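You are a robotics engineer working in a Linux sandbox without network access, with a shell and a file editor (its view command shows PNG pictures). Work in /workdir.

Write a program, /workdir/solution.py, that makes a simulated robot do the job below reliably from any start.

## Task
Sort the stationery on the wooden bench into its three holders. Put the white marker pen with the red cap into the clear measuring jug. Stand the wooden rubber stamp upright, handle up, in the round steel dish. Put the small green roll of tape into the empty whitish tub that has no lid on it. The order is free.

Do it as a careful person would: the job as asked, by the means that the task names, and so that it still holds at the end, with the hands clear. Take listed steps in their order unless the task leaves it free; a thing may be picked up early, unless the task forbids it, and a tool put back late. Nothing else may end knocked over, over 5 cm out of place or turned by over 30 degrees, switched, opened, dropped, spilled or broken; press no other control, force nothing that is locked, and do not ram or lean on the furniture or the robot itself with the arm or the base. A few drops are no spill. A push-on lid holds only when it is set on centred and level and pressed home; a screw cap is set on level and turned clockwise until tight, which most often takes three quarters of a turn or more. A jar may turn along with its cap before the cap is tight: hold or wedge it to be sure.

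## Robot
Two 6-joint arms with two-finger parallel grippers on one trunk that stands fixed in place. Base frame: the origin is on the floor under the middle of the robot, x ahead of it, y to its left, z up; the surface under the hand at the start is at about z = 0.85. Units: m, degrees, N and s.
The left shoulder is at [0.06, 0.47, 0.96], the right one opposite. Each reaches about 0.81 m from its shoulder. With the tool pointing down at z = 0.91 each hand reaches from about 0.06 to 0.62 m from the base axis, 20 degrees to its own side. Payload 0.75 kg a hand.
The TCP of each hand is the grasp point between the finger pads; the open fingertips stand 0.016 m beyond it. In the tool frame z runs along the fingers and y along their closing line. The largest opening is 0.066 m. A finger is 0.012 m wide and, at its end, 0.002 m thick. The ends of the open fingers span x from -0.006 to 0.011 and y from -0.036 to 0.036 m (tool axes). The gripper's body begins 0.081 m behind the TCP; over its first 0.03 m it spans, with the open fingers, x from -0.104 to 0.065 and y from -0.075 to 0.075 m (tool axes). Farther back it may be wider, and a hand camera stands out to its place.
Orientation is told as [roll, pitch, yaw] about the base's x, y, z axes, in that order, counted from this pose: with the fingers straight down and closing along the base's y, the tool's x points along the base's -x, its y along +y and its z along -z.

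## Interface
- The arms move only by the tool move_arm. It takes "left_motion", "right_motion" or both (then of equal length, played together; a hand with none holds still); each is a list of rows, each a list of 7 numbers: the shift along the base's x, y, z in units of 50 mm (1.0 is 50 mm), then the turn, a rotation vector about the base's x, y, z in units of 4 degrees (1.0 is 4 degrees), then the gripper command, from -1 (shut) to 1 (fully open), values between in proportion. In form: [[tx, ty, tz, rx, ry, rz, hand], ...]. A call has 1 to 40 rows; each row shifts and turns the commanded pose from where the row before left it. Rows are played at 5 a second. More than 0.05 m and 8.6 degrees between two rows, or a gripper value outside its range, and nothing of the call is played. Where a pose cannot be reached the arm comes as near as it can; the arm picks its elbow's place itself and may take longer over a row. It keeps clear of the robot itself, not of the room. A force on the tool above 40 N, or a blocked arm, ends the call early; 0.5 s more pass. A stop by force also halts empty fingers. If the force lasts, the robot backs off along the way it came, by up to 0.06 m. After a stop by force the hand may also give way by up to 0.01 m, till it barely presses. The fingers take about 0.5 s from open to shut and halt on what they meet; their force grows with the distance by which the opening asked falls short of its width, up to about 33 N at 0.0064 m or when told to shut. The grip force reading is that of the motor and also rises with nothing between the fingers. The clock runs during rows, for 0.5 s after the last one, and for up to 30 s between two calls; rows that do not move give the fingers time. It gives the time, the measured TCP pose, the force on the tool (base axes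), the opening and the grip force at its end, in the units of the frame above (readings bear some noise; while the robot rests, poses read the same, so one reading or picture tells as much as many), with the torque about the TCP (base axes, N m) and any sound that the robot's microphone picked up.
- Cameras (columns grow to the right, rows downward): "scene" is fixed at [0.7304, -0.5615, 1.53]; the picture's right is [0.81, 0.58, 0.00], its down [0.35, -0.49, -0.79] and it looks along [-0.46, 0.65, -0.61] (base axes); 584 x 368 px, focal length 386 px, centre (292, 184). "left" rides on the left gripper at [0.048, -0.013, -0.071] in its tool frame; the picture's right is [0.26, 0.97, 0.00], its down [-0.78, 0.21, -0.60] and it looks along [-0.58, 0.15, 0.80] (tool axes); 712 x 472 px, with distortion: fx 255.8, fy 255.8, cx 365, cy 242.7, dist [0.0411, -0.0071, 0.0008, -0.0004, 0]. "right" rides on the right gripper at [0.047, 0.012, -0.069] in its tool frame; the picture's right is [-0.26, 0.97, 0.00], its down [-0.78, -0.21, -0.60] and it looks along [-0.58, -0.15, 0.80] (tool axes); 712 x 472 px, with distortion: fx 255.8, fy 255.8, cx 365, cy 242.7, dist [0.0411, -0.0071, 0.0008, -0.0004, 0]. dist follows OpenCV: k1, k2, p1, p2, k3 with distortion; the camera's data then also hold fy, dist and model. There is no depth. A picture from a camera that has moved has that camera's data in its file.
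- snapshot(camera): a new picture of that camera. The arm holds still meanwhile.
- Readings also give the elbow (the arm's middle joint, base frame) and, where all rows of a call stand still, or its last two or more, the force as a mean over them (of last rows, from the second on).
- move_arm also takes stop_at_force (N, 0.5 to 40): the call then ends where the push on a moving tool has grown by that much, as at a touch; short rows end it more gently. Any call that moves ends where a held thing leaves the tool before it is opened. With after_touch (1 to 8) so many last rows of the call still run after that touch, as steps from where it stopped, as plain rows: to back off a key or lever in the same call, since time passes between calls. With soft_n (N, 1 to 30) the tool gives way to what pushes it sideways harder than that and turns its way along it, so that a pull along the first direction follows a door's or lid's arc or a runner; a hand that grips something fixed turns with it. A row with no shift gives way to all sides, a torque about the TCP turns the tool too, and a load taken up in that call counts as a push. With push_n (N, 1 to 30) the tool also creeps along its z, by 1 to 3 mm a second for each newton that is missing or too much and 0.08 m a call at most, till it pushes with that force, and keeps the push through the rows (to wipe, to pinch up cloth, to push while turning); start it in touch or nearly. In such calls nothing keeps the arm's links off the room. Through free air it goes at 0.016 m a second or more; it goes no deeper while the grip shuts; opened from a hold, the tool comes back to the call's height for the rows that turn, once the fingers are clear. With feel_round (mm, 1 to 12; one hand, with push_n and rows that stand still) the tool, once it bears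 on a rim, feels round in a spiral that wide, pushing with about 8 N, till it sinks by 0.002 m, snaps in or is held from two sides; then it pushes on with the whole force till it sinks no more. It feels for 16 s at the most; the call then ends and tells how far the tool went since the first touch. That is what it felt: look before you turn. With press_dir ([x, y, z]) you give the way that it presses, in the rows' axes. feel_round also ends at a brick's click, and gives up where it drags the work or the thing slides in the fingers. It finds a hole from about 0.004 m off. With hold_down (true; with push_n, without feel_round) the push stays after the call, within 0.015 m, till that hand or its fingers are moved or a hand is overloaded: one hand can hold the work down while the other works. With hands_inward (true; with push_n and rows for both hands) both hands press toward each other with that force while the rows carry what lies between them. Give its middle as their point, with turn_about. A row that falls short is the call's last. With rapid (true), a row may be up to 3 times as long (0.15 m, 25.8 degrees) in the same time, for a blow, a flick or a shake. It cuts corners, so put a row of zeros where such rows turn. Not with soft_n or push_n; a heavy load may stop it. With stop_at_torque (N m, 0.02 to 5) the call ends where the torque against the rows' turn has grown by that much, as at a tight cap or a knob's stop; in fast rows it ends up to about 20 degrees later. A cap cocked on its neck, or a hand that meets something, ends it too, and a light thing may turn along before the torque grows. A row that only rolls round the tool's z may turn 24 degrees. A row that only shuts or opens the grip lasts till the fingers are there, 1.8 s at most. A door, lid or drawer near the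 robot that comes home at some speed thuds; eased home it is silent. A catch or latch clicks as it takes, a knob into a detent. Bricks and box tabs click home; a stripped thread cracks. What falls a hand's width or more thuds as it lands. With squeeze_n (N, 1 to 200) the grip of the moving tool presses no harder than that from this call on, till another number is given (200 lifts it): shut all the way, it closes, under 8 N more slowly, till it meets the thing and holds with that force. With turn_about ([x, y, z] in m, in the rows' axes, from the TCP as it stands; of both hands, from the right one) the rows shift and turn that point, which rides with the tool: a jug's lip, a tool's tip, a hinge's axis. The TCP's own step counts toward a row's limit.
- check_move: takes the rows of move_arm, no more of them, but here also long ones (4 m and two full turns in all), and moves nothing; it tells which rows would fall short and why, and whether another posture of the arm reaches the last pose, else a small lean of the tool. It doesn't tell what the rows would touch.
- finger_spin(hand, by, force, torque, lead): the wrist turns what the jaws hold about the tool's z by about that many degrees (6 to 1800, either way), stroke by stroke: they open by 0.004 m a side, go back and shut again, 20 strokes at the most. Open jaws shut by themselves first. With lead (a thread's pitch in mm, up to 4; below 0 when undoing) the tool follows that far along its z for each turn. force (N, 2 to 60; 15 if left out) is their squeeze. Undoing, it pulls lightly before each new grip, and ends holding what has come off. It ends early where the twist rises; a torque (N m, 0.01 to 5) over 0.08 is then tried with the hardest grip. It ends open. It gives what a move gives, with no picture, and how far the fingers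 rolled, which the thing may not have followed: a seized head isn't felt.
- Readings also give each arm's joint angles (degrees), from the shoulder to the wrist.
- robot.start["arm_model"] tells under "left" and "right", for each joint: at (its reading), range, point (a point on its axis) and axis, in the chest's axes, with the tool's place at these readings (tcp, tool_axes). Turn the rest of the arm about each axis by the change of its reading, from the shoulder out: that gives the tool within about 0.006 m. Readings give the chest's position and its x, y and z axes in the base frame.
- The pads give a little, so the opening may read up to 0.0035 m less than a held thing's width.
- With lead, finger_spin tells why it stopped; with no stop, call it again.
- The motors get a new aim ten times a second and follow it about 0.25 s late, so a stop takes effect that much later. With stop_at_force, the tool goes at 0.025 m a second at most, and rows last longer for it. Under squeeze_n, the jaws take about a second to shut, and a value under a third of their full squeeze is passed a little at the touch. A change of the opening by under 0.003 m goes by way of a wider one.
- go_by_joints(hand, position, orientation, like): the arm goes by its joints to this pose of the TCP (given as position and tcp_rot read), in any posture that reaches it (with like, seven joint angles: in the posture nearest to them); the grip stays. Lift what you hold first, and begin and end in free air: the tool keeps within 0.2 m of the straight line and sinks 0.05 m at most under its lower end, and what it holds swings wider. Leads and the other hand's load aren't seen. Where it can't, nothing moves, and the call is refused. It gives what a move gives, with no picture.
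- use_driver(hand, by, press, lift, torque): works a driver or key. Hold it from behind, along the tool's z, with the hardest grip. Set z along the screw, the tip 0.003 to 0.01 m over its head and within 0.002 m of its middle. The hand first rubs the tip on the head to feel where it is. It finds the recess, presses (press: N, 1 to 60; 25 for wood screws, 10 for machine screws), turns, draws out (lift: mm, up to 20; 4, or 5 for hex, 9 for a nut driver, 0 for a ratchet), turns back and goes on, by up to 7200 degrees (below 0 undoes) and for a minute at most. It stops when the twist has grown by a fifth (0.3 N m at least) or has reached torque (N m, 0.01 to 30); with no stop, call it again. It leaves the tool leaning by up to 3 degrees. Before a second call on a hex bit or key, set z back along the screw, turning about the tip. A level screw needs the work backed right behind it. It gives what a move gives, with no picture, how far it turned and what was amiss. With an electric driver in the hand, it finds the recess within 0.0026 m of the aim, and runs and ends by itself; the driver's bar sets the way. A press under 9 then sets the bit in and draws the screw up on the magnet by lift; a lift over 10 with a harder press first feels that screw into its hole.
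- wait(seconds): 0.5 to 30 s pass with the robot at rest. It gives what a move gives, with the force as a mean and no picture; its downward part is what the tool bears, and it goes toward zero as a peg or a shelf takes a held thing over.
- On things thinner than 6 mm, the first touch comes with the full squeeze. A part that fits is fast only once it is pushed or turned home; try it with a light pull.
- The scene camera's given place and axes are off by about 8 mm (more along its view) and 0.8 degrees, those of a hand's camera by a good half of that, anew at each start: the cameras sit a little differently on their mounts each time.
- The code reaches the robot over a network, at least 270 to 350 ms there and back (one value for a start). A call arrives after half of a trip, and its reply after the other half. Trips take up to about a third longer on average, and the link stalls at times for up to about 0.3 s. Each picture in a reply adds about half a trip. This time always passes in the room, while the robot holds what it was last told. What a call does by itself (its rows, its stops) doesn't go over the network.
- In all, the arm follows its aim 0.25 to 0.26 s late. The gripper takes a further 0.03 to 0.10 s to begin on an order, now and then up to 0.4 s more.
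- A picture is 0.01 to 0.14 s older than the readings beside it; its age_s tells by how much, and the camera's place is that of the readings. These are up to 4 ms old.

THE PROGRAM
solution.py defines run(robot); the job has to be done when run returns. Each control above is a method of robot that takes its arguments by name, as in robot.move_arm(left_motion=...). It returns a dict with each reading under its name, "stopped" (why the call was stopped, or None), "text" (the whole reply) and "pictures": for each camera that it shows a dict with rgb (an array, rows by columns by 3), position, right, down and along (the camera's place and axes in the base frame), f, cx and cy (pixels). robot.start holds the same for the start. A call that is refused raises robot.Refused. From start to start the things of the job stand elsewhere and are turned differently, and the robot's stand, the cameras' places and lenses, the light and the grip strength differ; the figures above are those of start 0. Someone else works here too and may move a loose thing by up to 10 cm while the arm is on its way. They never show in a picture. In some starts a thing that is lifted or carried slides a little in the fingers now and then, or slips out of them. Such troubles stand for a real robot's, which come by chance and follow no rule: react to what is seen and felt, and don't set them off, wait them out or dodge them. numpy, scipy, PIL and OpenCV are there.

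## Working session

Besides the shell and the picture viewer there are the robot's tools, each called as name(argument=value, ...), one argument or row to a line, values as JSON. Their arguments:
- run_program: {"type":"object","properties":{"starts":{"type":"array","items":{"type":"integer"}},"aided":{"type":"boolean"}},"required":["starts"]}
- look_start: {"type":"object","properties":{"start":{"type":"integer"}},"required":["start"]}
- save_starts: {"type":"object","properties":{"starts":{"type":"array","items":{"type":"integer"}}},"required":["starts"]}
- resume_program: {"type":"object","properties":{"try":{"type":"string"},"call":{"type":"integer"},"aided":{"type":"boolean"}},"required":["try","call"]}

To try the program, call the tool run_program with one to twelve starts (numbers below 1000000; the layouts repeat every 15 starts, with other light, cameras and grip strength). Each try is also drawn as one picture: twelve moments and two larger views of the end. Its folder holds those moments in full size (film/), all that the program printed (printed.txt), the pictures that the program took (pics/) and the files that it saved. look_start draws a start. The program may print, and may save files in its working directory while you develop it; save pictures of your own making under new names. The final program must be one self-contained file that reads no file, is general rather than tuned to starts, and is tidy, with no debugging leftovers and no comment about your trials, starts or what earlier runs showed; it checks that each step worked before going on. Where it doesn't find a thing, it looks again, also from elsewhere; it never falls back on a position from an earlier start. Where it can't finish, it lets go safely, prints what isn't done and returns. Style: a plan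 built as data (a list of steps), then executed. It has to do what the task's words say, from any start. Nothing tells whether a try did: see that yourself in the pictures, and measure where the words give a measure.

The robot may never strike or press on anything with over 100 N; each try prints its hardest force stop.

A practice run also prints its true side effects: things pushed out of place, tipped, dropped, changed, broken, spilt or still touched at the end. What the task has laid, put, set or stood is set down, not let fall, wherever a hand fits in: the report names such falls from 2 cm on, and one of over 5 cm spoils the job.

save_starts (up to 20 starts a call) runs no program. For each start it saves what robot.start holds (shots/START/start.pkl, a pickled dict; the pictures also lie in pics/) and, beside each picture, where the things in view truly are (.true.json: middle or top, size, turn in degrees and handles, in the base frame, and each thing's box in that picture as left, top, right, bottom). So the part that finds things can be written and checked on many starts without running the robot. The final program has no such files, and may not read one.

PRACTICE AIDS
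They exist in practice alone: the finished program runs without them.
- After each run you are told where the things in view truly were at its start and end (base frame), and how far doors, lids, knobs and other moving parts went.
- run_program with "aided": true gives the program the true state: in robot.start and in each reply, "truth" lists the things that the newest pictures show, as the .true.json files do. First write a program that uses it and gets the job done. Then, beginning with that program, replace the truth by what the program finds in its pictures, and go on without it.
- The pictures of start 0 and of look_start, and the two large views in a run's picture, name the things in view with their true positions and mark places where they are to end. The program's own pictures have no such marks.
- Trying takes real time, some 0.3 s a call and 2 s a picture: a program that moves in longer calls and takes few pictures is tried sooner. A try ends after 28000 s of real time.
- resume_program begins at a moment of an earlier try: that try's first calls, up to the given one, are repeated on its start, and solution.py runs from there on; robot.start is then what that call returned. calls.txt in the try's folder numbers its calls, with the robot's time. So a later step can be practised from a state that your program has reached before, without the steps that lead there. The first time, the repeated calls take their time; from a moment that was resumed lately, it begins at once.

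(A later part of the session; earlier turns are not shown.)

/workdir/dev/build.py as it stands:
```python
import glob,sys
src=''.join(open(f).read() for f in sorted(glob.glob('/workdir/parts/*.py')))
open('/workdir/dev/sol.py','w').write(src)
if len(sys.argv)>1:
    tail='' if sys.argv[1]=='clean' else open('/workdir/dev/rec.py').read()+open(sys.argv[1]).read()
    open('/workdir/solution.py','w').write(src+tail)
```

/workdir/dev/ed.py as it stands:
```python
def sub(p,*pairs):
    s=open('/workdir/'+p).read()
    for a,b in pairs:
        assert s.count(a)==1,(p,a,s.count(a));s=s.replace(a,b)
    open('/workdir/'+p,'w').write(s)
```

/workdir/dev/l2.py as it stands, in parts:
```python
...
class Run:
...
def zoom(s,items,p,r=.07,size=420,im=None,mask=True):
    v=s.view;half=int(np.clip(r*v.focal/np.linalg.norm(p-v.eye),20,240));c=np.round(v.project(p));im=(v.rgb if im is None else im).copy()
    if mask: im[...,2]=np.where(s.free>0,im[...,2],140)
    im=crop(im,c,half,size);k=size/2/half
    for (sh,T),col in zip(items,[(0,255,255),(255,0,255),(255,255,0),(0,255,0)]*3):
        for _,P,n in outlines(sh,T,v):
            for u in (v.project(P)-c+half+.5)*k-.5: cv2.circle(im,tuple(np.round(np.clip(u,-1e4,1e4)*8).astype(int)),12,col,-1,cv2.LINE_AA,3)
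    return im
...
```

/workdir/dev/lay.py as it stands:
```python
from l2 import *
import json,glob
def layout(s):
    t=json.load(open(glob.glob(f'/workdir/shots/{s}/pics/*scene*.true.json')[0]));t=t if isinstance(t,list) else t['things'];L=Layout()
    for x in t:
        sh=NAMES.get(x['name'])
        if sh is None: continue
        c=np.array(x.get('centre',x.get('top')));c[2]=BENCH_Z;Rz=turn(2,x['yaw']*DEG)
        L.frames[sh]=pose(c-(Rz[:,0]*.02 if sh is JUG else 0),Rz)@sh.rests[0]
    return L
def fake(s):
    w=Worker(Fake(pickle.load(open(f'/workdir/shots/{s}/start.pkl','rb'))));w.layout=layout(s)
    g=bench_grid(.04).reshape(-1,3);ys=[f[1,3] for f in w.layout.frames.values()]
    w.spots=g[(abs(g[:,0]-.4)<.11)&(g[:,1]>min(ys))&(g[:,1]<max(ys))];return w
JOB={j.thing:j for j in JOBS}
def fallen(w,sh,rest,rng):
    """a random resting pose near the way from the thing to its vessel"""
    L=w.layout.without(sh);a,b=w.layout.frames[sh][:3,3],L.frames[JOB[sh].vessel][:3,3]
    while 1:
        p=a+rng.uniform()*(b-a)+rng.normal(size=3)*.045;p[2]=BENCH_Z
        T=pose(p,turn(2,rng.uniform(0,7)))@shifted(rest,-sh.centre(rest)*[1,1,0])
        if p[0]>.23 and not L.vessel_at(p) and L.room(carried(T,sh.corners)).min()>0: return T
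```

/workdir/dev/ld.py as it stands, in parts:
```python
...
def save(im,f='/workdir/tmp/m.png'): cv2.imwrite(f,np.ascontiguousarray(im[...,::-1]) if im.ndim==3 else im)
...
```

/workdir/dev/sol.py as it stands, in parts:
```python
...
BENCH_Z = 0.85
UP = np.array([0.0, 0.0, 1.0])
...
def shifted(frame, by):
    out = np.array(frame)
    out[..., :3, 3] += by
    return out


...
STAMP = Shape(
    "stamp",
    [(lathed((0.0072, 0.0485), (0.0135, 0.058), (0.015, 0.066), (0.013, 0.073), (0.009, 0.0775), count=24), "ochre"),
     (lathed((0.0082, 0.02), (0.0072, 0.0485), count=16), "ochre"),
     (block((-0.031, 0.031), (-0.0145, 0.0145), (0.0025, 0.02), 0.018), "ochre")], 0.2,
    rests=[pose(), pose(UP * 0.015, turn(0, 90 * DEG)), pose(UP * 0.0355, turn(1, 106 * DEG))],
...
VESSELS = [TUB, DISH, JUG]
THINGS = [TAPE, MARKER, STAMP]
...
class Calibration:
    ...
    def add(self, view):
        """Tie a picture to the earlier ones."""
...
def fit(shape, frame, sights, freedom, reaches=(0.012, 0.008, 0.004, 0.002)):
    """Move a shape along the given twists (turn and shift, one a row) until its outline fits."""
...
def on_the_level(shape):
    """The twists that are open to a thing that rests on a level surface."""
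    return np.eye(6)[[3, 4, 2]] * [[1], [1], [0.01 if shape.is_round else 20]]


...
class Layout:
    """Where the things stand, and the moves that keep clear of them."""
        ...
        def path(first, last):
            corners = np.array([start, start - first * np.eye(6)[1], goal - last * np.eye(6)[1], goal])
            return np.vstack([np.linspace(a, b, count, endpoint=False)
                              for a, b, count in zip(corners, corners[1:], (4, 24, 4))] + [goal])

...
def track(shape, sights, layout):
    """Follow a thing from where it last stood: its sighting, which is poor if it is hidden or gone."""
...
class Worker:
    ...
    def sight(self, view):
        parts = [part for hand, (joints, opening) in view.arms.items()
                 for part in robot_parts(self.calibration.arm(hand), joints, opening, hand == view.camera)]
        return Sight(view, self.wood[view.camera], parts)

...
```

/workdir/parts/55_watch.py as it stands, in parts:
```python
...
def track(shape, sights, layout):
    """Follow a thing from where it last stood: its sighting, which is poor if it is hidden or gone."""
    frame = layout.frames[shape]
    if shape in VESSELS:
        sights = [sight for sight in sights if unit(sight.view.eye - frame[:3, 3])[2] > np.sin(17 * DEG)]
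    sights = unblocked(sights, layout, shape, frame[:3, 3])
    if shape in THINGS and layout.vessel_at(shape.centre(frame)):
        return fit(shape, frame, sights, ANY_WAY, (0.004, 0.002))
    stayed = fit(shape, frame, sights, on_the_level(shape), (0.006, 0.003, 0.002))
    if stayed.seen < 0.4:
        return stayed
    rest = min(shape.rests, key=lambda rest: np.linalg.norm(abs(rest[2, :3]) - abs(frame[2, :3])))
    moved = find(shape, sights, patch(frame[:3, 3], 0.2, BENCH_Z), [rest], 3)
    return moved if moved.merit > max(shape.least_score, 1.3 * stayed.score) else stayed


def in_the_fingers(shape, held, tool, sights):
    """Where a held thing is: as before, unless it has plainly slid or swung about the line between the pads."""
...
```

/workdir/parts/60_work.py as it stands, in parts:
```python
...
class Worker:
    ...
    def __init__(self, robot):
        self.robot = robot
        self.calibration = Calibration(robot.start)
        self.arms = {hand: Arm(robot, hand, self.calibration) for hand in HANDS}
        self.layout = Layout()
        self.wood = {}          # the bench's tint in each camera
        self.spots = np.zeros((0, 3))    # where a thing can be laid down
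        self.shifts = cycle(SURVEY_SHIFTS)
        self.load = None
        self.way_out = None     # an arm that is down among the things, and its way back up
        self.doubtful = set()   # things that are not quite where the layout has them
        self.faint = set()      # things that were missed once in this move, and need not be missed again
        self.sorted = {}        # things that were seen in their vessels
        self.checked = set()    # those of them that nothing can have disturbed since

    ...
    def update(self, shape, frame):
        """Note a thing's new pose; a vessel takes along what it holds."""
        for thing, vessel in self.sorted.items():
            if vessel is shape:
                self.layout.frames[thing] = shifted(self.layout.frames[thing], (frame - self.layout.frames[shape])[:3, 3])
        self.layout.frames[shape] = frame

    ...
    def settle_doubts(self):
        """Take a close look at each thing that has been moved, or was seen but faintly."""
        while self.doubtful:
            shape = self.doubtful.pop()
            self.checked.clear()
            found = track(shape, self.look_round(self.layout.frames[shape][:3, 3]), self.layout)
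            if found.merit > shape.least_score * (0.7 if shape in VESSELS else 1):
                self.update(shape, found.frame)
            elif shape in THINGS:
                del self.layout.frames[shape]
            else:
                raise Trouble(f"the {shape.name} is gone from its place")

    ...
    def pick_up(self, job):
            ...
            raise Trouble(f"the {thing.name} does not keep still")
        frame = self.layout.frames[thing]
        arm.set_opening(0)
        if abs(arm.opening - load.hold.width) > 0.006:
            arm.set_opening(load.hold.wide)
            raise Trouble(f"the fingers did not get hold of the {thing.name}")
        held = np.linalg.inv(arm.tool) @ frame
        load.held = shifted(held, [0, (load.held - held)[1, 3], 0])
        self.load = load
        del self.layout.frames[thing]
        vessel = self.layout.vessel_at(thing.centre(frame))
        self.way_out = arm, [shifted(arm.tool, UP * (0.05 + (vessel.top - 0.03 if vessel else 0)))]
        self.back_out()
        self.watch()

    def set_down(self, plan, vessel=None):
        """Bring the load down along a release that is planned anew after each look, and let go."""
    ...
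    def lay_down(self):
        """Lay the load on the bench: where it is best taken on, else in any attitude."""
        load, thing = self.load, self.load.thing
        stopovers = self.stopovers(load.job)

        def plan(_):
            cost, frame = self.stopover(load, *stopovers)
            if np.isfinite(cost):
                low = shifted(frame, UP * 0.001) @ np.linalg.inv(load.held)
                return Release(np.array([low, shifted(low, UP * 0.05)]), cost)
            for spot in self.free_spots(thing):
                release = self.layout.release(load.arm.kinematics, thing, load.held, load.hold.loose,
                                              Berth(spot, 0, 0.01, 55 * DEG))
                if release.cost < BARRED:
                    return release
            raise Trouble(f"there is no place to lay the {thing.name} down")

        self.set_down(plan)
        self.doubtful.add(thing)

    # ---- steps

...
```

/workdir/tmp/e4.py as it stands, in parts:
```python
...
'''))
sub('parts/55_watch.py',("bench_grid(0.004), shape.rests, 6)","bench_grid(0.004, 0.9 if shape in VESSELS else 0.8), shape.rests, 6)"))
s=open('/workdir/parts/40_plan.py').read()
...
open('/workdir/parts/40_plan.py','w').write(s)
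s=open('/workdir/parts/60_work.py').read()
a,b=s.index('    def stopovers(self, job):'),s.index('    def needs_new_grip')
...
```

View /workdir/runs/014_start2/film.png

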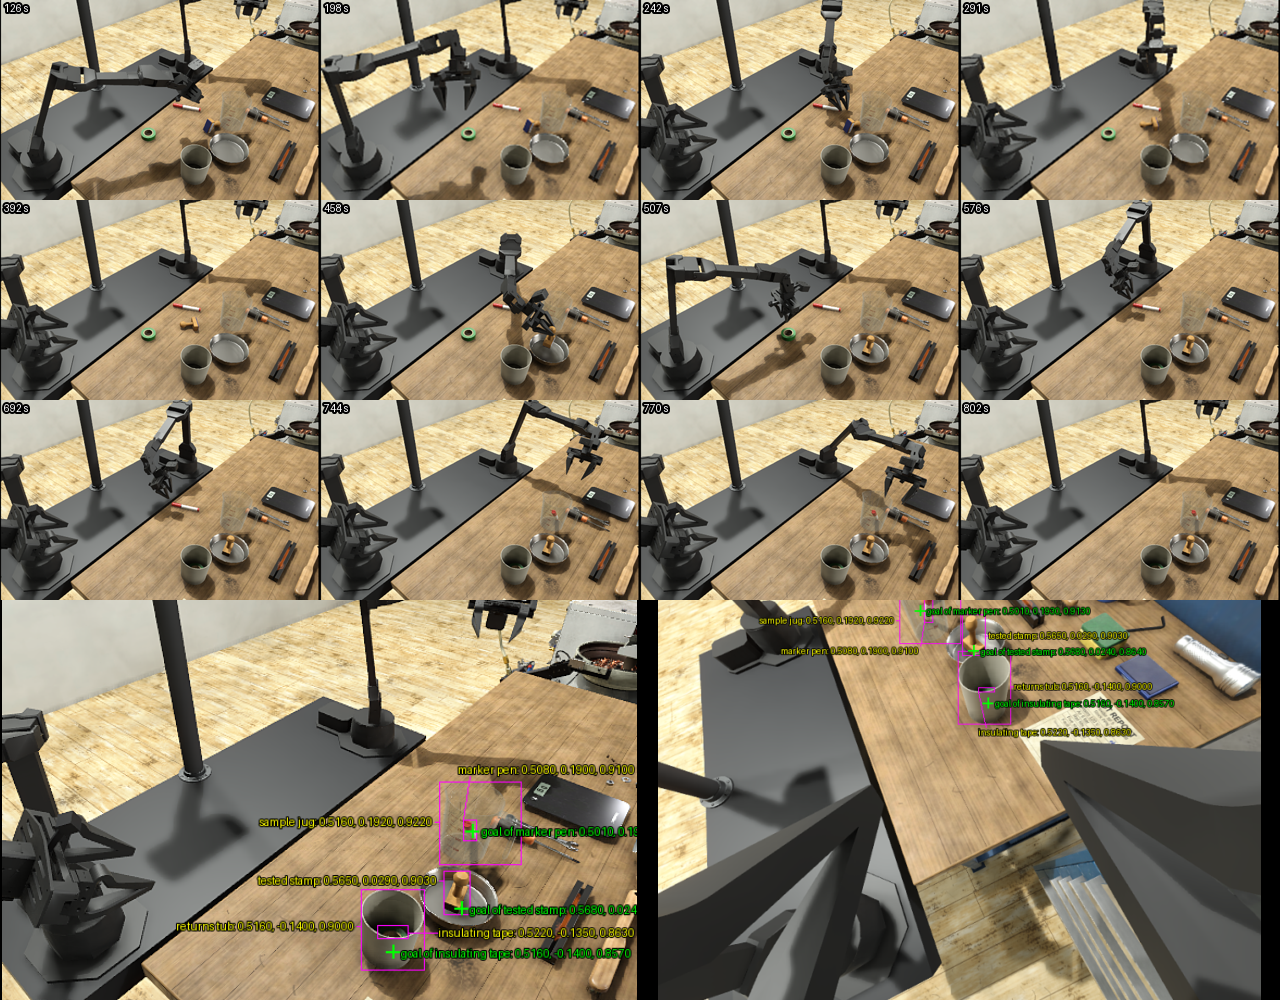

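```bash
cd /workdir && grep -A4 -E '^\[(58|103) .*look_round|^\[100 ' runs/014_start2/trace.txt | cut -c1-170; export OMP_NUM_THREADS=1 OPENBLAS_NUM_THREADS=1; cat > tmp/c2.py <<'E'
import sys,time;sys.path.insert(0,'/workdir/dev')
from lay import *
R=Run('014_start2')
n=[n for n in R.NOTES if n[0]=='round'][0];L=Layout({BY[k]:f for k,f in n[2].items()})
ids=[i for i in sorted(R.V) if i>=n[1]][:4];S=[R.sight(i) for i in ids]
print(np.round(L.frames[STAMP],3))
f=track(STAMP,S,L);print(f.score,f.seen,np.round(f.frame,3))
T=R.states[101][0].frames[STAMP];print(np.round(T,3), fit(STAMP,T,S,on_the_level(STAMP),(0.004,0.002)).score)
save(np.hstack([zoom(s,[(STAMP,f.frame),(STAMP,T)],T[:3,3],.1,330) for s in S]))
E
python3 tmp/c2.py
```

```text
[58 283s] look_round [382, 78, 870]
  track stamp 0.17 seen 3.8 shift 2.5 err [-7, -3, 5] tilt 90
[66 304s] sort TROUBLE the stamp is not found
[66 304s] RECOVER
[67 307s] opening 0.066 0.066 0.0
--
[100 409s] watch stamp
  track tub 0.48 seen 2.3 shift 1.4 err [-5, -2, 0] tilt 0
  track dish 0.61 seen 1.7 shift 1.4 err [-3, 0, 0] tilt None
  track jug 0.22 seen 1.3 shift 2.3 err [2, 1, 0] tilt 0
  track tape 0.69 seen 3.0 shift 1.1 err [-4, -1, 0] tilt 0
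--
[103 409s] look_round [477, 96, 865]
  track stamp 0.20 seen 3.6 shift 1.5 err [-6, -3, 0] tilt 90
[110 428s] choose stamp left hold 2
[111 432s] opening 0.064 0.066 0.1
[112 436s] watch stamp
[[-0.706  0.002 -0.708  0.382]
 [ 0.708 -0.007 -0.706  0.078]
 [-0.006 -1.     0.004  0.87 ]
 [ 0.     0.     0.     1.   ]]
0.17081445870520068 3.8198023 [[-0.694  0.002 -0.72   0.384]
 [ 0.72  -0.007 -0.694  0.077]
 [-0.006 -1.     0.004  0.87 ]
 [ 0.     0.     0.     1.   ]]
[[-0.693 -0.    -0.721  0.386]
 [ 0.721  0.    -0.693  0.076]
 [ 0.    -1.     0.     0.865]
 [ 0.     0.     0.     1.   ]] 0.20458972721767052
```

View /workdir/tmp/m.png

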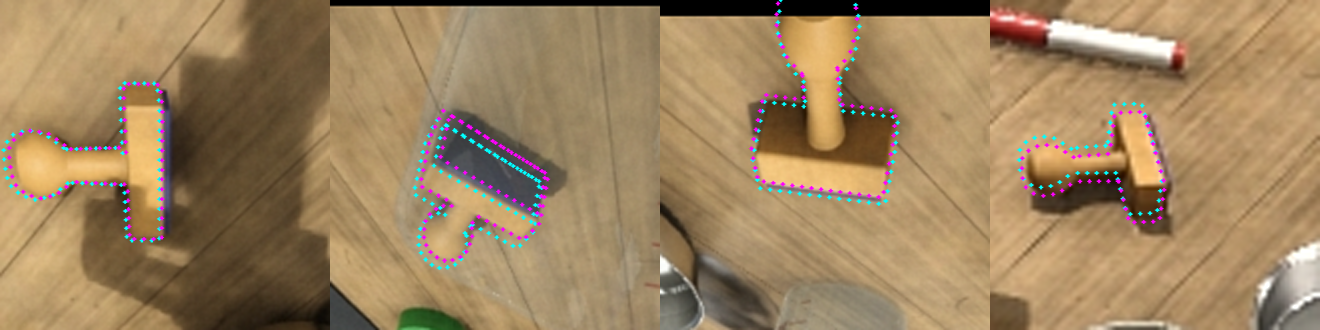

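```bash
cd /workdir && ls runs | tr '\n' ' '; cat tmp/b11.py; export OMP_NUM_THREADS=1 OPENBLAS_NUM_THREADS=1; for r in runs/009_start* runs/01[01]_start*; do echo -n "$r: "; grep -E 'locate stamp' $r/trace.txt | awk '{printf "%s ",$3}'; echo -n ' | ';  grep -E 'track stamp' $r/trace.txt | awk '{printf "%s ",$3}' | cut -c1-60; echo; done
```

```text
002_start0 003_start0 003_start15 003_start30 004_start3 005_start4 006_start0 006_start1 006_start10 006_start11 006_start12 006_start13 006_start2 006_start5 006_start6 006_start7 006_start8 006_start9 007_start0 008_start1 008_start2 008_start3 008_start4 008_start5 008_start6 009_start10 009_start11 009_start12 009_start13 009_start14 009_start5 009_start6 009_start7 009_start8 009_start9 010_start12 011_start12 011_start2 012_start2 013_start2 014_start2 import sys,time;sys.path.insert(0,'/workdir/dev')
from l2 import *
# survey: best true and best false candidate per thing
for run in sys.argv[1:]:
    R=Run(run);S=[R.sight(i) for i in sorted(R.V)[:13]];L=R.states[min(R.states)][0];out=[]
    for sh in(STAMP,TAPE,MARKER):
        f=find_on_bench(sh,S,L);c=sh.centre(L.frames[sh])
        rough=[r for r in rough_fits(sh,S,bench_grid(.004,.8),sh.rests,6) if np.linalg.norm((sh.centre(r.frame)-c)[:2])>.09]
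        g=refined(sh,rough,S,on_the_level(sh))
        out.append(f"{sh.name} {f.merit:.2f} d{1000*np.linalg.norm(sh.centre(f.frame)-c):.0f} / {g.merit:.2f} {sh.centre(g.frame)[:2].round(2)} {g.frame[2,2]:.1f}")
    print(run,' | '.join(out),flush=True)
runs/009_start10: 0.26  | 0.37 0.38 

runs/009_start11: 0.32  | 0.38 0.40 

runs/009_start12: 0.35  | 0.40 0.47 

runs/009_start13: 0.29  | 0.34 0.39 

runs/009_start14: 0.32  | 0.27 0.43 

runs/009_start5: 0.27  | 0.42 0.51 

runs/009_start6: 0.40  | 0.40 0.42 

runs/009_start7: 0.29  | 0.30 0.42 

runs/009_start8: 0.38  | 0.42 0.44 

runs/009_start9: 0.36  | 0.43 0.48 

runs/010_start12: 0.34  | 0.41 0.49 

runs/011_start12: 0.35  | 0.40 0.48 0.37 0.35 0.46 

runs/011_start2: 0.28 0.13 0.11 0.11 0.13 0.11 0.14 0.13 0.11 0.11 0.13 0.11 0.11  | 0.38 0.40 
```

```bash
cd /workdir && export OMP_NUM_THREADS=1 OPENBLAS_NUM_THREADS=1 && python3 - <<'E'
import sys;sys.path.insert(0,'dev')
from ed import sub
sub('parts/55_watch.py',
("""    stayed = fit(shape, frame, sights, on_the_level(shape), (0.006, 0.003, 0.002))
    if stayed.seen < 0.4:
        return stayed
    rest = min(shape.rests, key=lambda rest: np.linalg.norm(abs(rest[2, :3]) - abs(frame[2, :3])))
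""","""    rest = min(shape.rests, key=lambda rest: np.linalg.norm(abs(rest[2, :3]) - abs(frame[2, :3])))
    frame = shifted(frame, UP * (BENCH_Z + rest[2, 3] - frame[2, 3]))
    stayed = fit(shape, frame, sights, on_the_level(shape), (0.006, 0.003, 0.002))
    if stayed.seen < 0.4:
        return stayed
"""))
sub('parts/60_work.py',
("""        self.sorted = {} ""","""        self.expected = set(VESSELS)    # things that must be on the bench, so that a faint sighting will do
        self.sorted = {} """),
("""            if found.merit > shape.least_score * (0.7 if shape in VESSELS else 1):
                self.update(shape, found.frame)
            elif shape in THINGS:
                del self.layout.frames[shape]
""","""            if found.merit > shape.least_score * (0.7 if shape in self.expected else 1):
                self.update(shape, found.frame)
            elif shape in THINGS:
                del self.layout.frames[shape]
                self.expected.add(shape)
"""),
("""        self.load = load
        del self.layout.frames[thing]
""","""        self.load = load
        self.expected.discard(thing)
        del self.layout.frames[thing]
"""),
("""        self.set_down(plan)
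        self.doubtful.add(thing)
""","""        self.set_down(plan)
        self.doubtful.add(thing)
        self.expected.add(thing)
"""))
E
python3 dev/build.py clean && python3 -c "import solution"
```

```text
(no output)
```

run_program(
  starts=[102,103],
)

```text
start 102: the program ran to its end; ended at 389 s after 158 calls; force stops 0; side effects: none; picture: runs/015_start102/film.png
truly, at the start (base frame, m): marker pen middle [0.369, 0.322, 0.859], turned -30.0 degrees; sample jug middle [0.569, 0.338, 0.922], turned -15.0 degrees; tested stamp middle [0.341, 0.111, 0.889], turned 6.0 degrees; parts dish top [0.71, 0.169, 0.864], turned 178.0 degrees; insulating tape middle [0.42, -0.06, 0.859], turned 159.0 degrees; returns tub middle [0.555, -0.02, 0.9], turned 68.0 degrees
truly, at the end (base frame, m): marker pen middle [0.497, 0.376, 0.917], turned 47.0 degrees; sample jug middle [0.496, 0.362, 0.922], turned -7.0 degrees; tested stamp middle [0.712, 0.169, 0.903], turned -70.0 degrees; parts dish top [0.71, 0.169, 0.864], turned 178.0 degrees; insulating tape middle [0.553, -0.017, 0.863], turned 27.0 degrees; returns tub middle [0.548, -0.022, 0.9], turned 70.0 degrees
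truly, parts that move: parts scale tare button slides from 0 (shut) to 2 (open) mm: -0 at the start, -0 to -0 on the way, -0 at the end
Done: the stamp into the dish
Done: the tape into the tub
Done: the marker into the jug

start 103: the program ran to its end; ended at 297 s after 135 calls; force stops 0; side effects: none; picture: runs/015_start103/film.png
truly, at the start (base frame, m): marker pen middle [0.39, 0.211, 0.859], turned 125.0 degrees; sample jug middle [0.54, 0.159, 0.922], turned 3.0 degrees; tested stamp middle [0.403, -0.056, 0.889], turned -55.0 degrees; parts dish top [0.59, -0.068, 0.864], turned -170.0 degrees; insulating tape middle [0.365, -0.157, 0.859], turned -66.0 degrees; returns tub middle [0.494, -0.267, 0.9], turned -112.0 degrees; parts scale tare button middle [0.614, 0.405, 0.869], slid to -0.0 (shut 0.0, open 0.002)
truly, at the end (base frame, m): marker pen middle [0.527, 0.166, 0.91], turned 10.0 degrees; sample jug middle [0.54, 0.159, 0.922], turned 3.0 degrees; tested stamp middle [0.586, -0.072, 0.903], turned -69.0 degrees; parts dish top [0.59, -0.068, 0.864], turned -170.0 degrees; insulating tape middle [0.505, -0.264, 0.863], turned 69.0 degrees; returns tub middle [0.494, -0.267, 0.9], turned -112.0 degrees
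truly, parts that move: parts scale tare button slides from 0 (shut) to 2 (open) mm: -0 at the start, -0 to -0 on the way, -0 at the end
Done: the stamp into the dish
Done: the tape into the tub
Done: the marker into the jug
```

View /workdir/runs/015_start102/film.png

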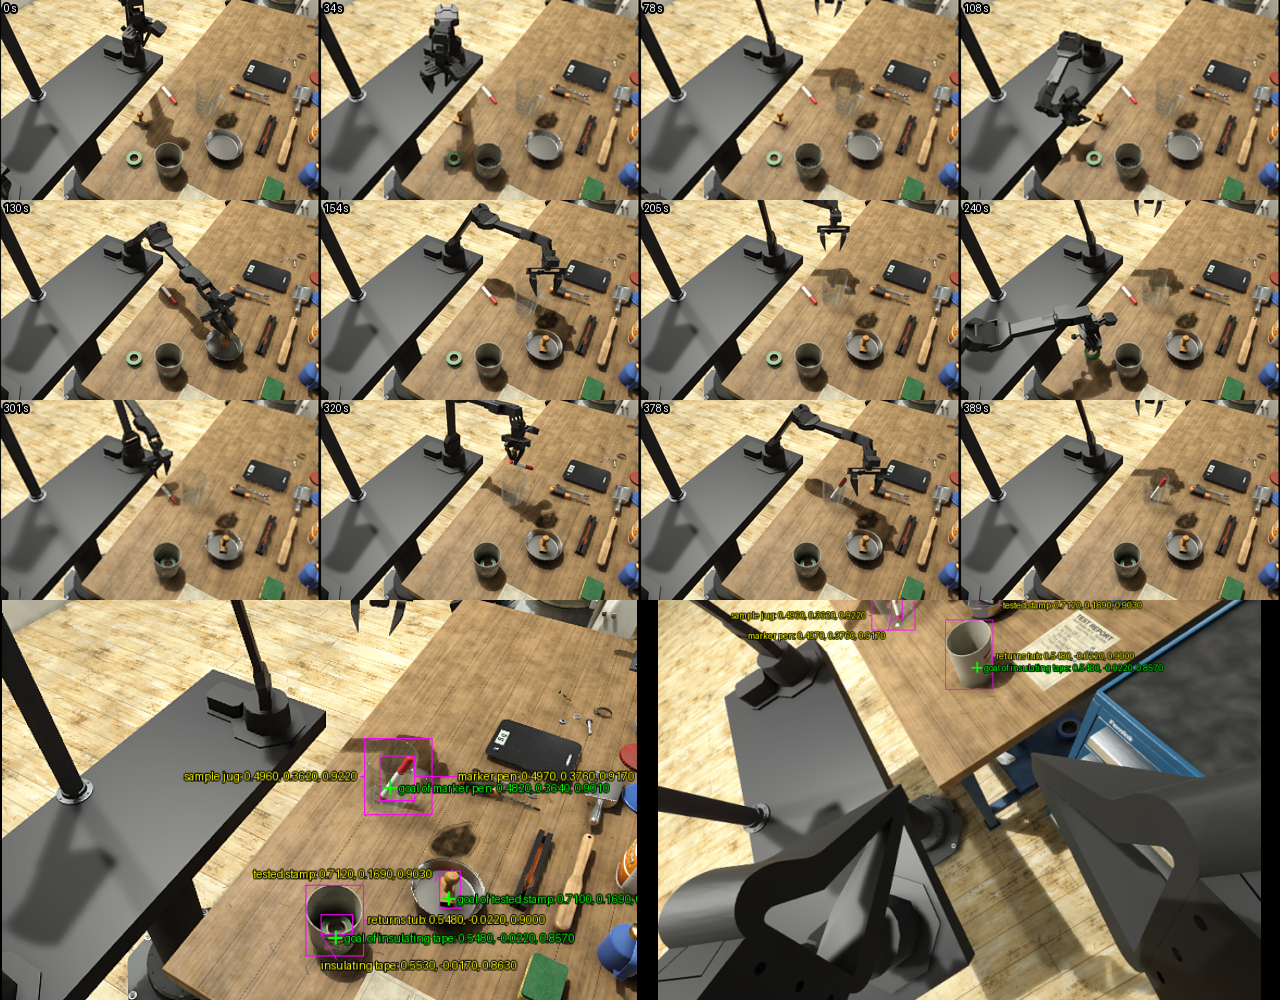

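```bash
cd /workdir && cp solution.py tmp/fallback_015.py && cat dev/x4.py dev/am.py > tmp/x.py && python3 dev/build.py tmp/x.py
```

```text
(no output)
```

run_program(
  starts=[16,17,18,19,20,21,22,23,24,25,26,27],
  aided=true,
)

```text
start 16: the program ran to its end; ended at 315 s after 137 calls; force stops 0; side effects: none; picture: runs/016_start16/film.png
truly, at the start (base frame, m): marker pen middle [0.396, 0.193, 0.859], turned -89.0 degrees; sample jug middle [0.656, 0.241, 0.922], turned 163.0 degrees; tested stamp middle [0.308, 0.051, 0.889], turned -10.0 degrees; parts dish top [0.654, 0.045, 0.864], turned 169.0 degrees; insulating tape middle [0.339, -0.124, 0.859], turned -155.0 degrees; returns tub middle [0.49, -0.234, 0.9], turned -163.0 degrees
truly, at the end (base frame, m): marker pen middle [0.675, 0.234, 0.906], turned -17.0 degrees; sample jug middle [0.656, 0.241, 0.922], turned 162.0 degrees; tested stamp middle [0.646, 0.052, 0.903], turned 38.0 degrees; parts dish top [0.654, 0.045, 0.864], turned 169.0 degrees; insulating tape middle [0.498, -0.235, 0.863], turned -65.0 degrees; returns tub middle [0.49, -0.234, 0.9], turned -163.0 degrees
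truly, parts that move: parts scale tare button slides from 0 (shut) to 2 (open) mm: -0 at the start, -0 to -0 on the way, -0 at the end; degreaser spray trigger turns from 0 (shut) to 20 (open) degrees: -0 at the start, -0 to -0 on the way, -0 at the end
Done: the stamp into the dish
Done: the tape into the tub
Done: the marker into the jug

start 17: the program ran to its end; ended at 536 s after 227 calls; force stops 0; side effects: none; picture: runs/016_start17/film.png
truly, at the start (base frame, m): marker pen middle [0.285, 0.151, 0.859], turned -155.0 degrees; sample jug middle [0.515, 0.19, 0.922], turned 0.0 degrees; tested stamp middle [0.441, -0.024, 0.889], turned 56.0 degrees; parts dish top [0.568, 0.024, 0.864], turned 87.0 degrees; insulating tape middle [0.264, -0.105, 0.859], turned 114.0 degrees; returns tub middle [0.516, -0.14, 0.9], turned -170.0 degrees
truly, at the end (base frame, m): marker pen middle [0.501, 0.187, 0.909], turned -70.0 degrees; sample jug middle [0.515, 0.19, 0.922], turned 0.0 degrees; tested stamp middle [0.564, 0.028, 0.903], turned 56.0 degrees; parts dish top [0.568, 0.024, 0.864], turned 87.0 degrees; returns tub middle [0.515, -0.139, 0.9], turned -170.0 degrees; parts scale tare button middle [0.564, 0.455, 0.869], slid to -0.0 (shut 0.0, open 0.002)
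truly, parts that move: parts scale tare button slides from 0 (shut) to 2 (open) mm: -0 at the start, -0 to -0 on the way, -0 at the end; degreaser spray trigger turns from 0 (shut) to 20 (open) degrees: -0 at the start, -0 to -0 on the way, -0 at the end
sort the marker into the jug failed: the marker has slipped out
sort the marker into the jug failed: the left arm stopped: stopped in row 1 (left hand): the held thing left the tool; the commanded pose is now the measured one
Done: the stamp into the dish
Done: the tape into the tub
Done: the marker into the jug

start 18: the program ran to its end; ended at 1193 s after 458 calls; force stops 0; side effects: none; picture: runs/016_start18/film.png
truly, at the start (base frame, m): marker pen middle [0.282, 0.278, 0.859], turned 147.0 degrees; sample jug middle [0.536, 0.161, 0.922], turned -15.0 degrees; tested stamp middle [0.36, 0.078, 0.889], turned 84.0 degrees; parts dish top [0.623, -0.046, 0.864], turned -1.0 degrees; insulating tape middle [0.253, -0.232, 0.859], turned 26.0 degrees; returns tub middle [0.436, -0.156, 0.9], turned -121.0 degrees
truly, at the end (base frame, m): marker pen middle [0.512, 0.189, 0.921], turned -50.0 degrees; sample jug middle [0.541, 0.156, 0.922], turned -26.0 degrees; tested stamp middle [0.621, -0.05, 0.903], turned 72.0 degrees; parts dish top [0.623, -0.046, 0.864], turned -1.0 degrees; insulating tape middle [0.445, -0.151, 0.863], turned 156.0 degrees; returns tub middle [0.436, -0.156, 0.9], turned -120.0 degrees
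truly, parts that move: parts scale tare button slides from 0 (shut) to 2 (open) mm: -0 at the start, -0 to -0 on the way, -0 at the end; degreaser spray trigger turns from 0 (shut) to 20 (open) degrees: -0 at the start, -0 to -0 on the way, -0 at the end
sort the marker into the jug failed: the marker is not seen to rest properly in the jug
sort the marker into the jug failed: the marker is not found
sort the marker into the jug failed: the marker is not found
sort the marker into the jug failed: the marker is not found
sort the marker into the jug failed: the marker is not found
sort the marker into the jug failed: the marker is not found
Not confirmed: the stamp into the dish
Not confirmed: the tape into the tub
Not done: the marker into the jug

start 19: the program ran to its end; ended at 501 s after 211 calls; force stops 0; side effects: none; picture: runs/016_start19/film.png
truly, at the start (base frame, m): marker pen middle [0.308, 0.144, 0.859], turned 97.0 degrees; sample jug middle [0.579, 0.221, 0.922], turned 79.0 degrees; tested stamp middle [0.382, 0.133, 0.889], turned -67.0 degrees; parts dish top [0.572, -0.006, 0.864], turned -87.0 degrees; insulating tape middle [0.264, -0.177, 0.859], turned 102.0 degrees; returns tub middle [0.383, -0.214, 0.9], turned -91.0 degrees
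truly, at the end (base frame, m): marker pen middle [0.582, 0.207, 0.91], turned -68.0 degrees; sample jug middle [0.579, 0.221, 0.922], turned 79.0 degrees; tested stamp middle [0.572, -0.01, 0.903], turned -91.0 degrees; parts dish top [0.572, -0.006, 0.864], turned -87.0 degrees; insulating tape middle [0.392, -0.213, 0.863], turned -136.0 degrees; returns tub middle [0.383, -0.214, 0.9], turned -90.0 degrees
truly, parts that move: parts scale tare button slides from 0 (shut) to 2 (open) mm: -0 at the start, -0 to -0 on the way, -0 at the end; degreaser spray trigger turns from 0 (shut) to 20 (open) degrees: -0 at the start, -0 to -0 on the way, -0 at the end
sort the marker into the jug failed: the left arm stopped: stopped in row 7 (left hand): the held thing left the tool; the commanded pose is now the measured one
Done: the stamp into the dish
Done: the tape into the tub
Done: the marker into the jug

start 20: the program ran to its end; ended at 327 s after 137 calls; force stops 0; side effects: none; picture: runs/016_start20/film.png
truly, at the start (base frame, m): marker pen middle [0.242, 0.043, 0.859], turned -124.0 degrees; sample jug middle [0.539, 0.124, 0.922], turned 10.0 degrees; tested stamp middle [0.255, -0.062, 0.889], turned -2.0 degrees; parts dish top [0.635, -0.073, 0.864], turned -180.0 degrees; insulating tape middle [0.415, -0.255, 0.859], turned -130.0 degrees; returns tub middle [0.428, -0.039, 0.9], turned 92.0 degrees; parts scale tare button middle [0.564, 0.455, 0.869], slid to -0.0 (shut 0.0, open 0.002)
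truly, at the end (base frame, m): marker pen middle [0.535, 0.122, 0.909], turned 112.0 degrees; sample jug middle [0.539, 0.124, 0.922], turned 10.0 degrees; tested stamp middle [0.631, -0.066, 0.903], turned 63.0 degrees; parts dish top [0.635, -0.073, 0.864], turned -180.0 degrees; insulating tape middle [0.429, -0.032, 0.863], turned 43.0 degrees; returns tub middle [0.429, -0.039, 0.9], turned 91.0 degrees; parts scale tare button middle [0.564, 0.455, 0.869], slid to -0.0 (shut 0.0, open 0.002)
truly, parts that move: parts scale tare button slides from 0 (shut) to 2 (open) mm: -0 at the start, -0 to -0 on the way, -0 at the end; degreaser spray trigger turns from 0 (shut) to 20 (open) degrees: -0 at the start, -0 to -0 on the way, -0 at the end
Done: the stamp into the dish
Done: the tape into the tub
Done: the marker into the jug

start 21: the program ran to its end; ended at 309 s after 139 calls; force stops 0; side effects: none; picture: runs/016_start21/film.png
truly, at the start (base frame, m): marker pen middle [0.32, 0.581, 0.859], turned 86.0 degrees; sample jug middle [0.599, 0.529, 0.922], turned -167.0 degrees; tested stamp middle [0.391, 0.296, 0.889], turned 131.0 degrees; parts dish top [0.659, 0.358, 0.864], turned -4.0 degrees; insulating tape middle [0.314, 0.106, 0.859], turned -11.0 degrees; returns tub middle [0.501, 0.069, 0.9], turned 92.0 degrees
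truly, at the end (base frame, m): marker pen middle [0.615, 0.529, 0.909], turned -79.0 degrees; sample jug middle [0.599, 0.529, 0.922], turned -167.0 degrees; tested stamp middle [0.649, 0.358, 0.903], turned -170.0 degrees; parts dish top [0.659, 0.358, 0.864], turned -4.0 degrees; returns tub middle [0.5, 0.068, 0.9], turned 93.0 degrees
truly, parts that move: top tool cabinet drawer slides from 0 (shut) to 375 (open) mm: 0 at the start, 0 to 0 on the way, 0 at the end; second tool cabinet drawer slides from 0 (shut) to 375 (open) mm: 0 at the start, 0 to 0 on the way, 0 at the end; degreaser spray trigger turns from 0 (shut) to 20 (open) degrees: -0 at the start, -0 to -0 on the way, -0 at the end; parts scale tare button slides from 0 (shut) to 2 (open) mm: -0 at the start, -0 to -0 on the way, -0 at the end
Done: the stamp into the dish
Done: the tape into the tub
Done: the marker into the jug

start 22: the program ran to its end; ended at 416 s after 176 calls; force stops 0; side effects: none; picture: runs/016_start22/film.png
truly, at the start (base frame, m): marker pen middle [0.271, 0.205, 0.859], turned 38.0 degrees; sample jug middle [0.501, 0.282, 0.922], turned 176.0 degrees; tested stamp middle [0.232, 0.093, 0.889], turned 9.0 degrees; parts dish top [0.641, 0.083, 0.864], turned -179.0 degrees; insulating tape middle [0.314, -0.125, 0.859], turned 111.0 degrees; returns tub middle [0.476, -0.152, 0.9], turned 13.0 degrees
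truly, at the end (base frame, m): marker pen middle [0.513, 0.278, 0.908], turned -112.0 degrees; sample jug middle [0.501, 0.282, 0.922], turned 177.0 degrees; tested stamp middle [0.639, 0.086, 0.903], turned -44.0 degrees; parts dish top [0.641, 0.083, 0.864], turned -179.0 degrees; insulating tape middle [0.482, -0.156, 0.863], turned -180.0 degrees; returns tub middle [0.476, -0.152, 0.9], turned 13.0 degrees; cross screwdriver middle [0.62, 0.41, 0.865], turned 2.0 degrees; spanner middle [0.62, 0.46, 0.854], turned 0.0 degrees
truly, parts that move: parts scale tare button slides from 0 (shut) to 2 (open) mm: -0 at the start, -0 to -0 on the way, -0 at the end; degreaser spray trigger turns from 0 (shut) to 20 (open) degrees: -0 at the start, -0 to -0 on the way, -0 at the end
Done: the stamp into the dish
Done: the tape into the tub
Done: the marker into the jug

start 23: the program ran to its end; ended at 294 s after 135 calls; force stops 0; side effects: none; picture: runs/016_start23/film.png
truly, at the start (base frame, m): marker pen middle [0.258, 0.092, 0.859], turned -89.0 degrees; sample jug middle [0.386, 0.168, 0.922], turned 3.0 degrees; tested stamp middle [0.225, -0.069, 0.889], turned -31.0 degrees; parts dish top [0.509, -0.032, 0.864], turned -169.0 degrees; insulating tape middle [0.271, -0.304, 0.859], turned 158.0 degrees; returns tub middle [0.445, -0.332, 0.9], turned 64.0 degrees; parts scale tare button middle [0.564, 0.405, 0.869], slid to -0.0 (shut 0.0, open 0.002)
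truly, at the end (base frame, m): marker pen middle [0.365, 0.169, 0.91], turned -133.0 degrees; sample jug middle [0.386, 0.168, 0.922], turned 3.0 degrees; tested stamp middle [0.512, -0.03, 0.903], turned -61.0 degrees; parts dish top [0.509, -0.032, 0.864], turned -169.0 degrees; insulating tape middle [0.457, -0.334, 0.863], turned -101.0 degrees; returns tub middle [0.445, -0.332, 0.9], turned 64.0 degrees; parts scale tare button middle [0.564, 0.405, 0.869], slid to -0.0 (shut 0.0, open 0.002)
truly, parts that move: parts scale tare button slides from 0 (shut) to 2 (open) mm: -0 at the start, -0 to -0 on the way, -0 at the end
Done: the stamp into the dish
Done: the tape into the tub
Done: the marker into the jug

start 24: the program ran to its end; ended at 306 s after 135 calls; force stops 0; side effects: none; picture: runs/016_start24/film.png
truly, at the start (base frame, m): marker pen middle [0.267, 0.221, 0.859], turned 111.0 degrees; sample jug middle [0.434, 0.275, 0.922], turned 90.0 degrees; tested stamp middle [0.28, -0.029, 0.889], turned 2.0 degrees; parts dish top [0.54, -0.035, 0.864], turned 21.0 degrees; insulating tape middle [0.382, -0.194, 0.859], turned 85.0 degrees; returns tub middle [0.394, -0.326, 0.9], turned 13.0 degrees; parts scale tare button middle [0.564, 0.405, 0.869], slid to -0.0 (shut 0.0, open 0.002); steel parts dish middle [0.54, -0.035, 0.871], turned 21.0 degrees
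truly, at the end (base frame, m): marker pen middle [0.437, 0.257, 0.908], turned -72.0 degrees; sample jug middle [0.434, 0.275, 0.922], turned 90.0 degrees; tested stamp middle [0.543, -0.028, 0.903], turned -11.0 degrees; parts dish top [0.54, -0.035, 0.864], turned 21.0 degrees; insulating tape middle [0.404, -0.329, 0.863], turned -175.0 degrees; returns tub middle [0.394, -0.326, 0.9], turned 13.0 degrees
truly, parts that move: parts scale tare button slides from 0 (shut) to 2 (open) mm: -0 at the start, -0 to -0 on the way, -0 at the end
Done: the stamp into the dish
Done: the tape into the tub
Done: the marker into the jug

start 25: the program ran to its end; ended at 362 s after 167 calls; force stops 0; side effects: none; picture: runs/016_start25/film.png
truly, at the start (base frame, m): marker pen middle [0.398, 0.214, 0.859], turned -130.0 degrees; sample jug middle [0.571, 0.16, 0.922], turned -39.0 degrees; tested stamp middle [0.442, -0.003, 0.889], turned -59.0 degrees; parts dish top [0.576, -0.061, 0.864], turned -168.0 degrees; insulating tape middle [0.266, -0.236, 0.859], turned 80.0 degrees; returns tub middle [0.433, -0.281, 0.9], turned 122.0 degrees; parts scale tare button middle [0.564, 0.455, 0.869], slid to -0.0 (shut 0.0, open 0.002)
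truly, at the end (base frame, m): marker pen middle [0.565, 0.167, 0.909], turned -73.0 degrees; sample jug middle [0.571, 0.16, 0.922], turned -39.0 degrees; tested stamp middle [0.582, -0.062, 0.903], turned -68.0 degrees; parts dish top [0.576, -0.061, 0.864], turned -168.0 degrees; insulating tape middle [0.442, -0.281, 0.863], turned -147.0 degrees; returns tub middle [0.433, -0.281, 0.9], turned 122.0 degrees
truly, parts that move: parts scale tare button slides from 0 (shut) to 2 (open) mm: -0 at the start, -0 to -0 on the way, -0 at the end; degreaser spray trigger turns from 0 (shut) to 20 (open) degrees: -0 at the start, -0 to -0 on the way, -0 at the end
Done: the stamp into the dish
Done: the tape into the tub
Done: the marker into the jug

start 26: the program ran to its end; ended at 324 s after 152 calls; force stops 0; side effects: none; picture: runs/016_start26/film.png
truly, at the start (base frame, m): marker pen middle [0.348, 0.095, 0.859], turned -90.0 degrees; sample jug middle [0.603, 0.112, 0.922], turned -2.0 degrees; tested stamp middle [0.387, -0.056, 0.889], turned 103.0 degrees; parts dish top [0.503, -0.061, 0.864], turned -175.0 degrees; insulating tape middle [0.232, -0.316, 0.859], turned 58.0 degrees; returns tub middle [0.479, -0.212, 0.9], turned -83.0 degrees; steel parts dish middle [0.503, -0.061, 0.871], turned -175.0 degrees; parts scale tare button middle [0.564, 0.405, 0.869], slid to -0.0 (shut 0.0, open 0.002)
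truly, at the end (base frame, m): marker pen middle [0.592, 0.112, 0.909], turned 131.0 degrees; sample jug middle [0.603, 0.112, 0.922], turned -2.0 degrees; tested stamp middle [0.505, -0.06, 0.903], turned 94.0 degrees; parts dish top [0.503, -0.061, 0.864], turned -175.0 degrees; insulating tape middle [0.483, -0.212, 0.863], turned 166.0 degrees; returns tub middle [0.478, -0.213, 0.9], turned -82.0 degrees; parts scale tare button middle [0.564, 0.405, 0.869], slid to -0.0 (shut 0.0, open 0.002)
truly, parts that move: parts scale tare button slides from 0 (shut) to 2 (open) mm: -0 at the start, -0 to -0 on the way, -0 at the end; degreaser spray trigger turns from 0 (shut) to 20 (open) degrees: -0 at the start, -0 to -0 on the way, -0 at the end
Done: the stamp into the dish
Done: the tape into the tub
Done: the marker into the jug

start 27: the program ran to its end; ended at 327 s after 137 calls; force stops 0; side effects: none; picture: runs/016_start27/film.png
truly, at the start (base frame, m): marker pen middle [0.369, 0.322, 0.859], turned -30.0 degrees; sample jug middle [0.569, 0.338, 0.922], turned -15.0 degrees; tested stamp middle [0.341, 0.111, 0.889], turned 6.0 degrees; parts dish top [0.71, 0.169, 0.864], turned 178.0 degrees; insulating tape middle [0.42, -0.06, 0.859], turned 159.0 degrees; returns tub middle [0.555, -0.02, 0.9], turned 68.0 degrees
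truly, at the end (base frame, m): marker pen middle [0.562, 0.365, 0.92], turned 74.0 degrees; sample jug middle [0.569, 0.338, 0.922], turned -15.0 degrees; tested stamp middle [0.711, 0.171, 0.903], turned -70.0 degrees; parts dish top [0.71, 0.169, 0.864], turned 178.0 degrees; insulating tape middle [0.558, -0.015, 0.863], turned 22.0 degrees; returns tub middle [0.553, -0.02, 0.9], turned 70.0 degrees
truly, parts that move: parts scale tare button slides from 0 (shut) to 2 (open) mm: -0 at the start, -0 to -0 on the way, -0 at the end; degreaser spray trigger turns from 0 (shut) to 20 (open) degrees: -0 at the start, -0 to -0 on the way, -0 at the end
Done: the stamp into the dish
Done: the tape into the tub
Done: the marker into the jug
```

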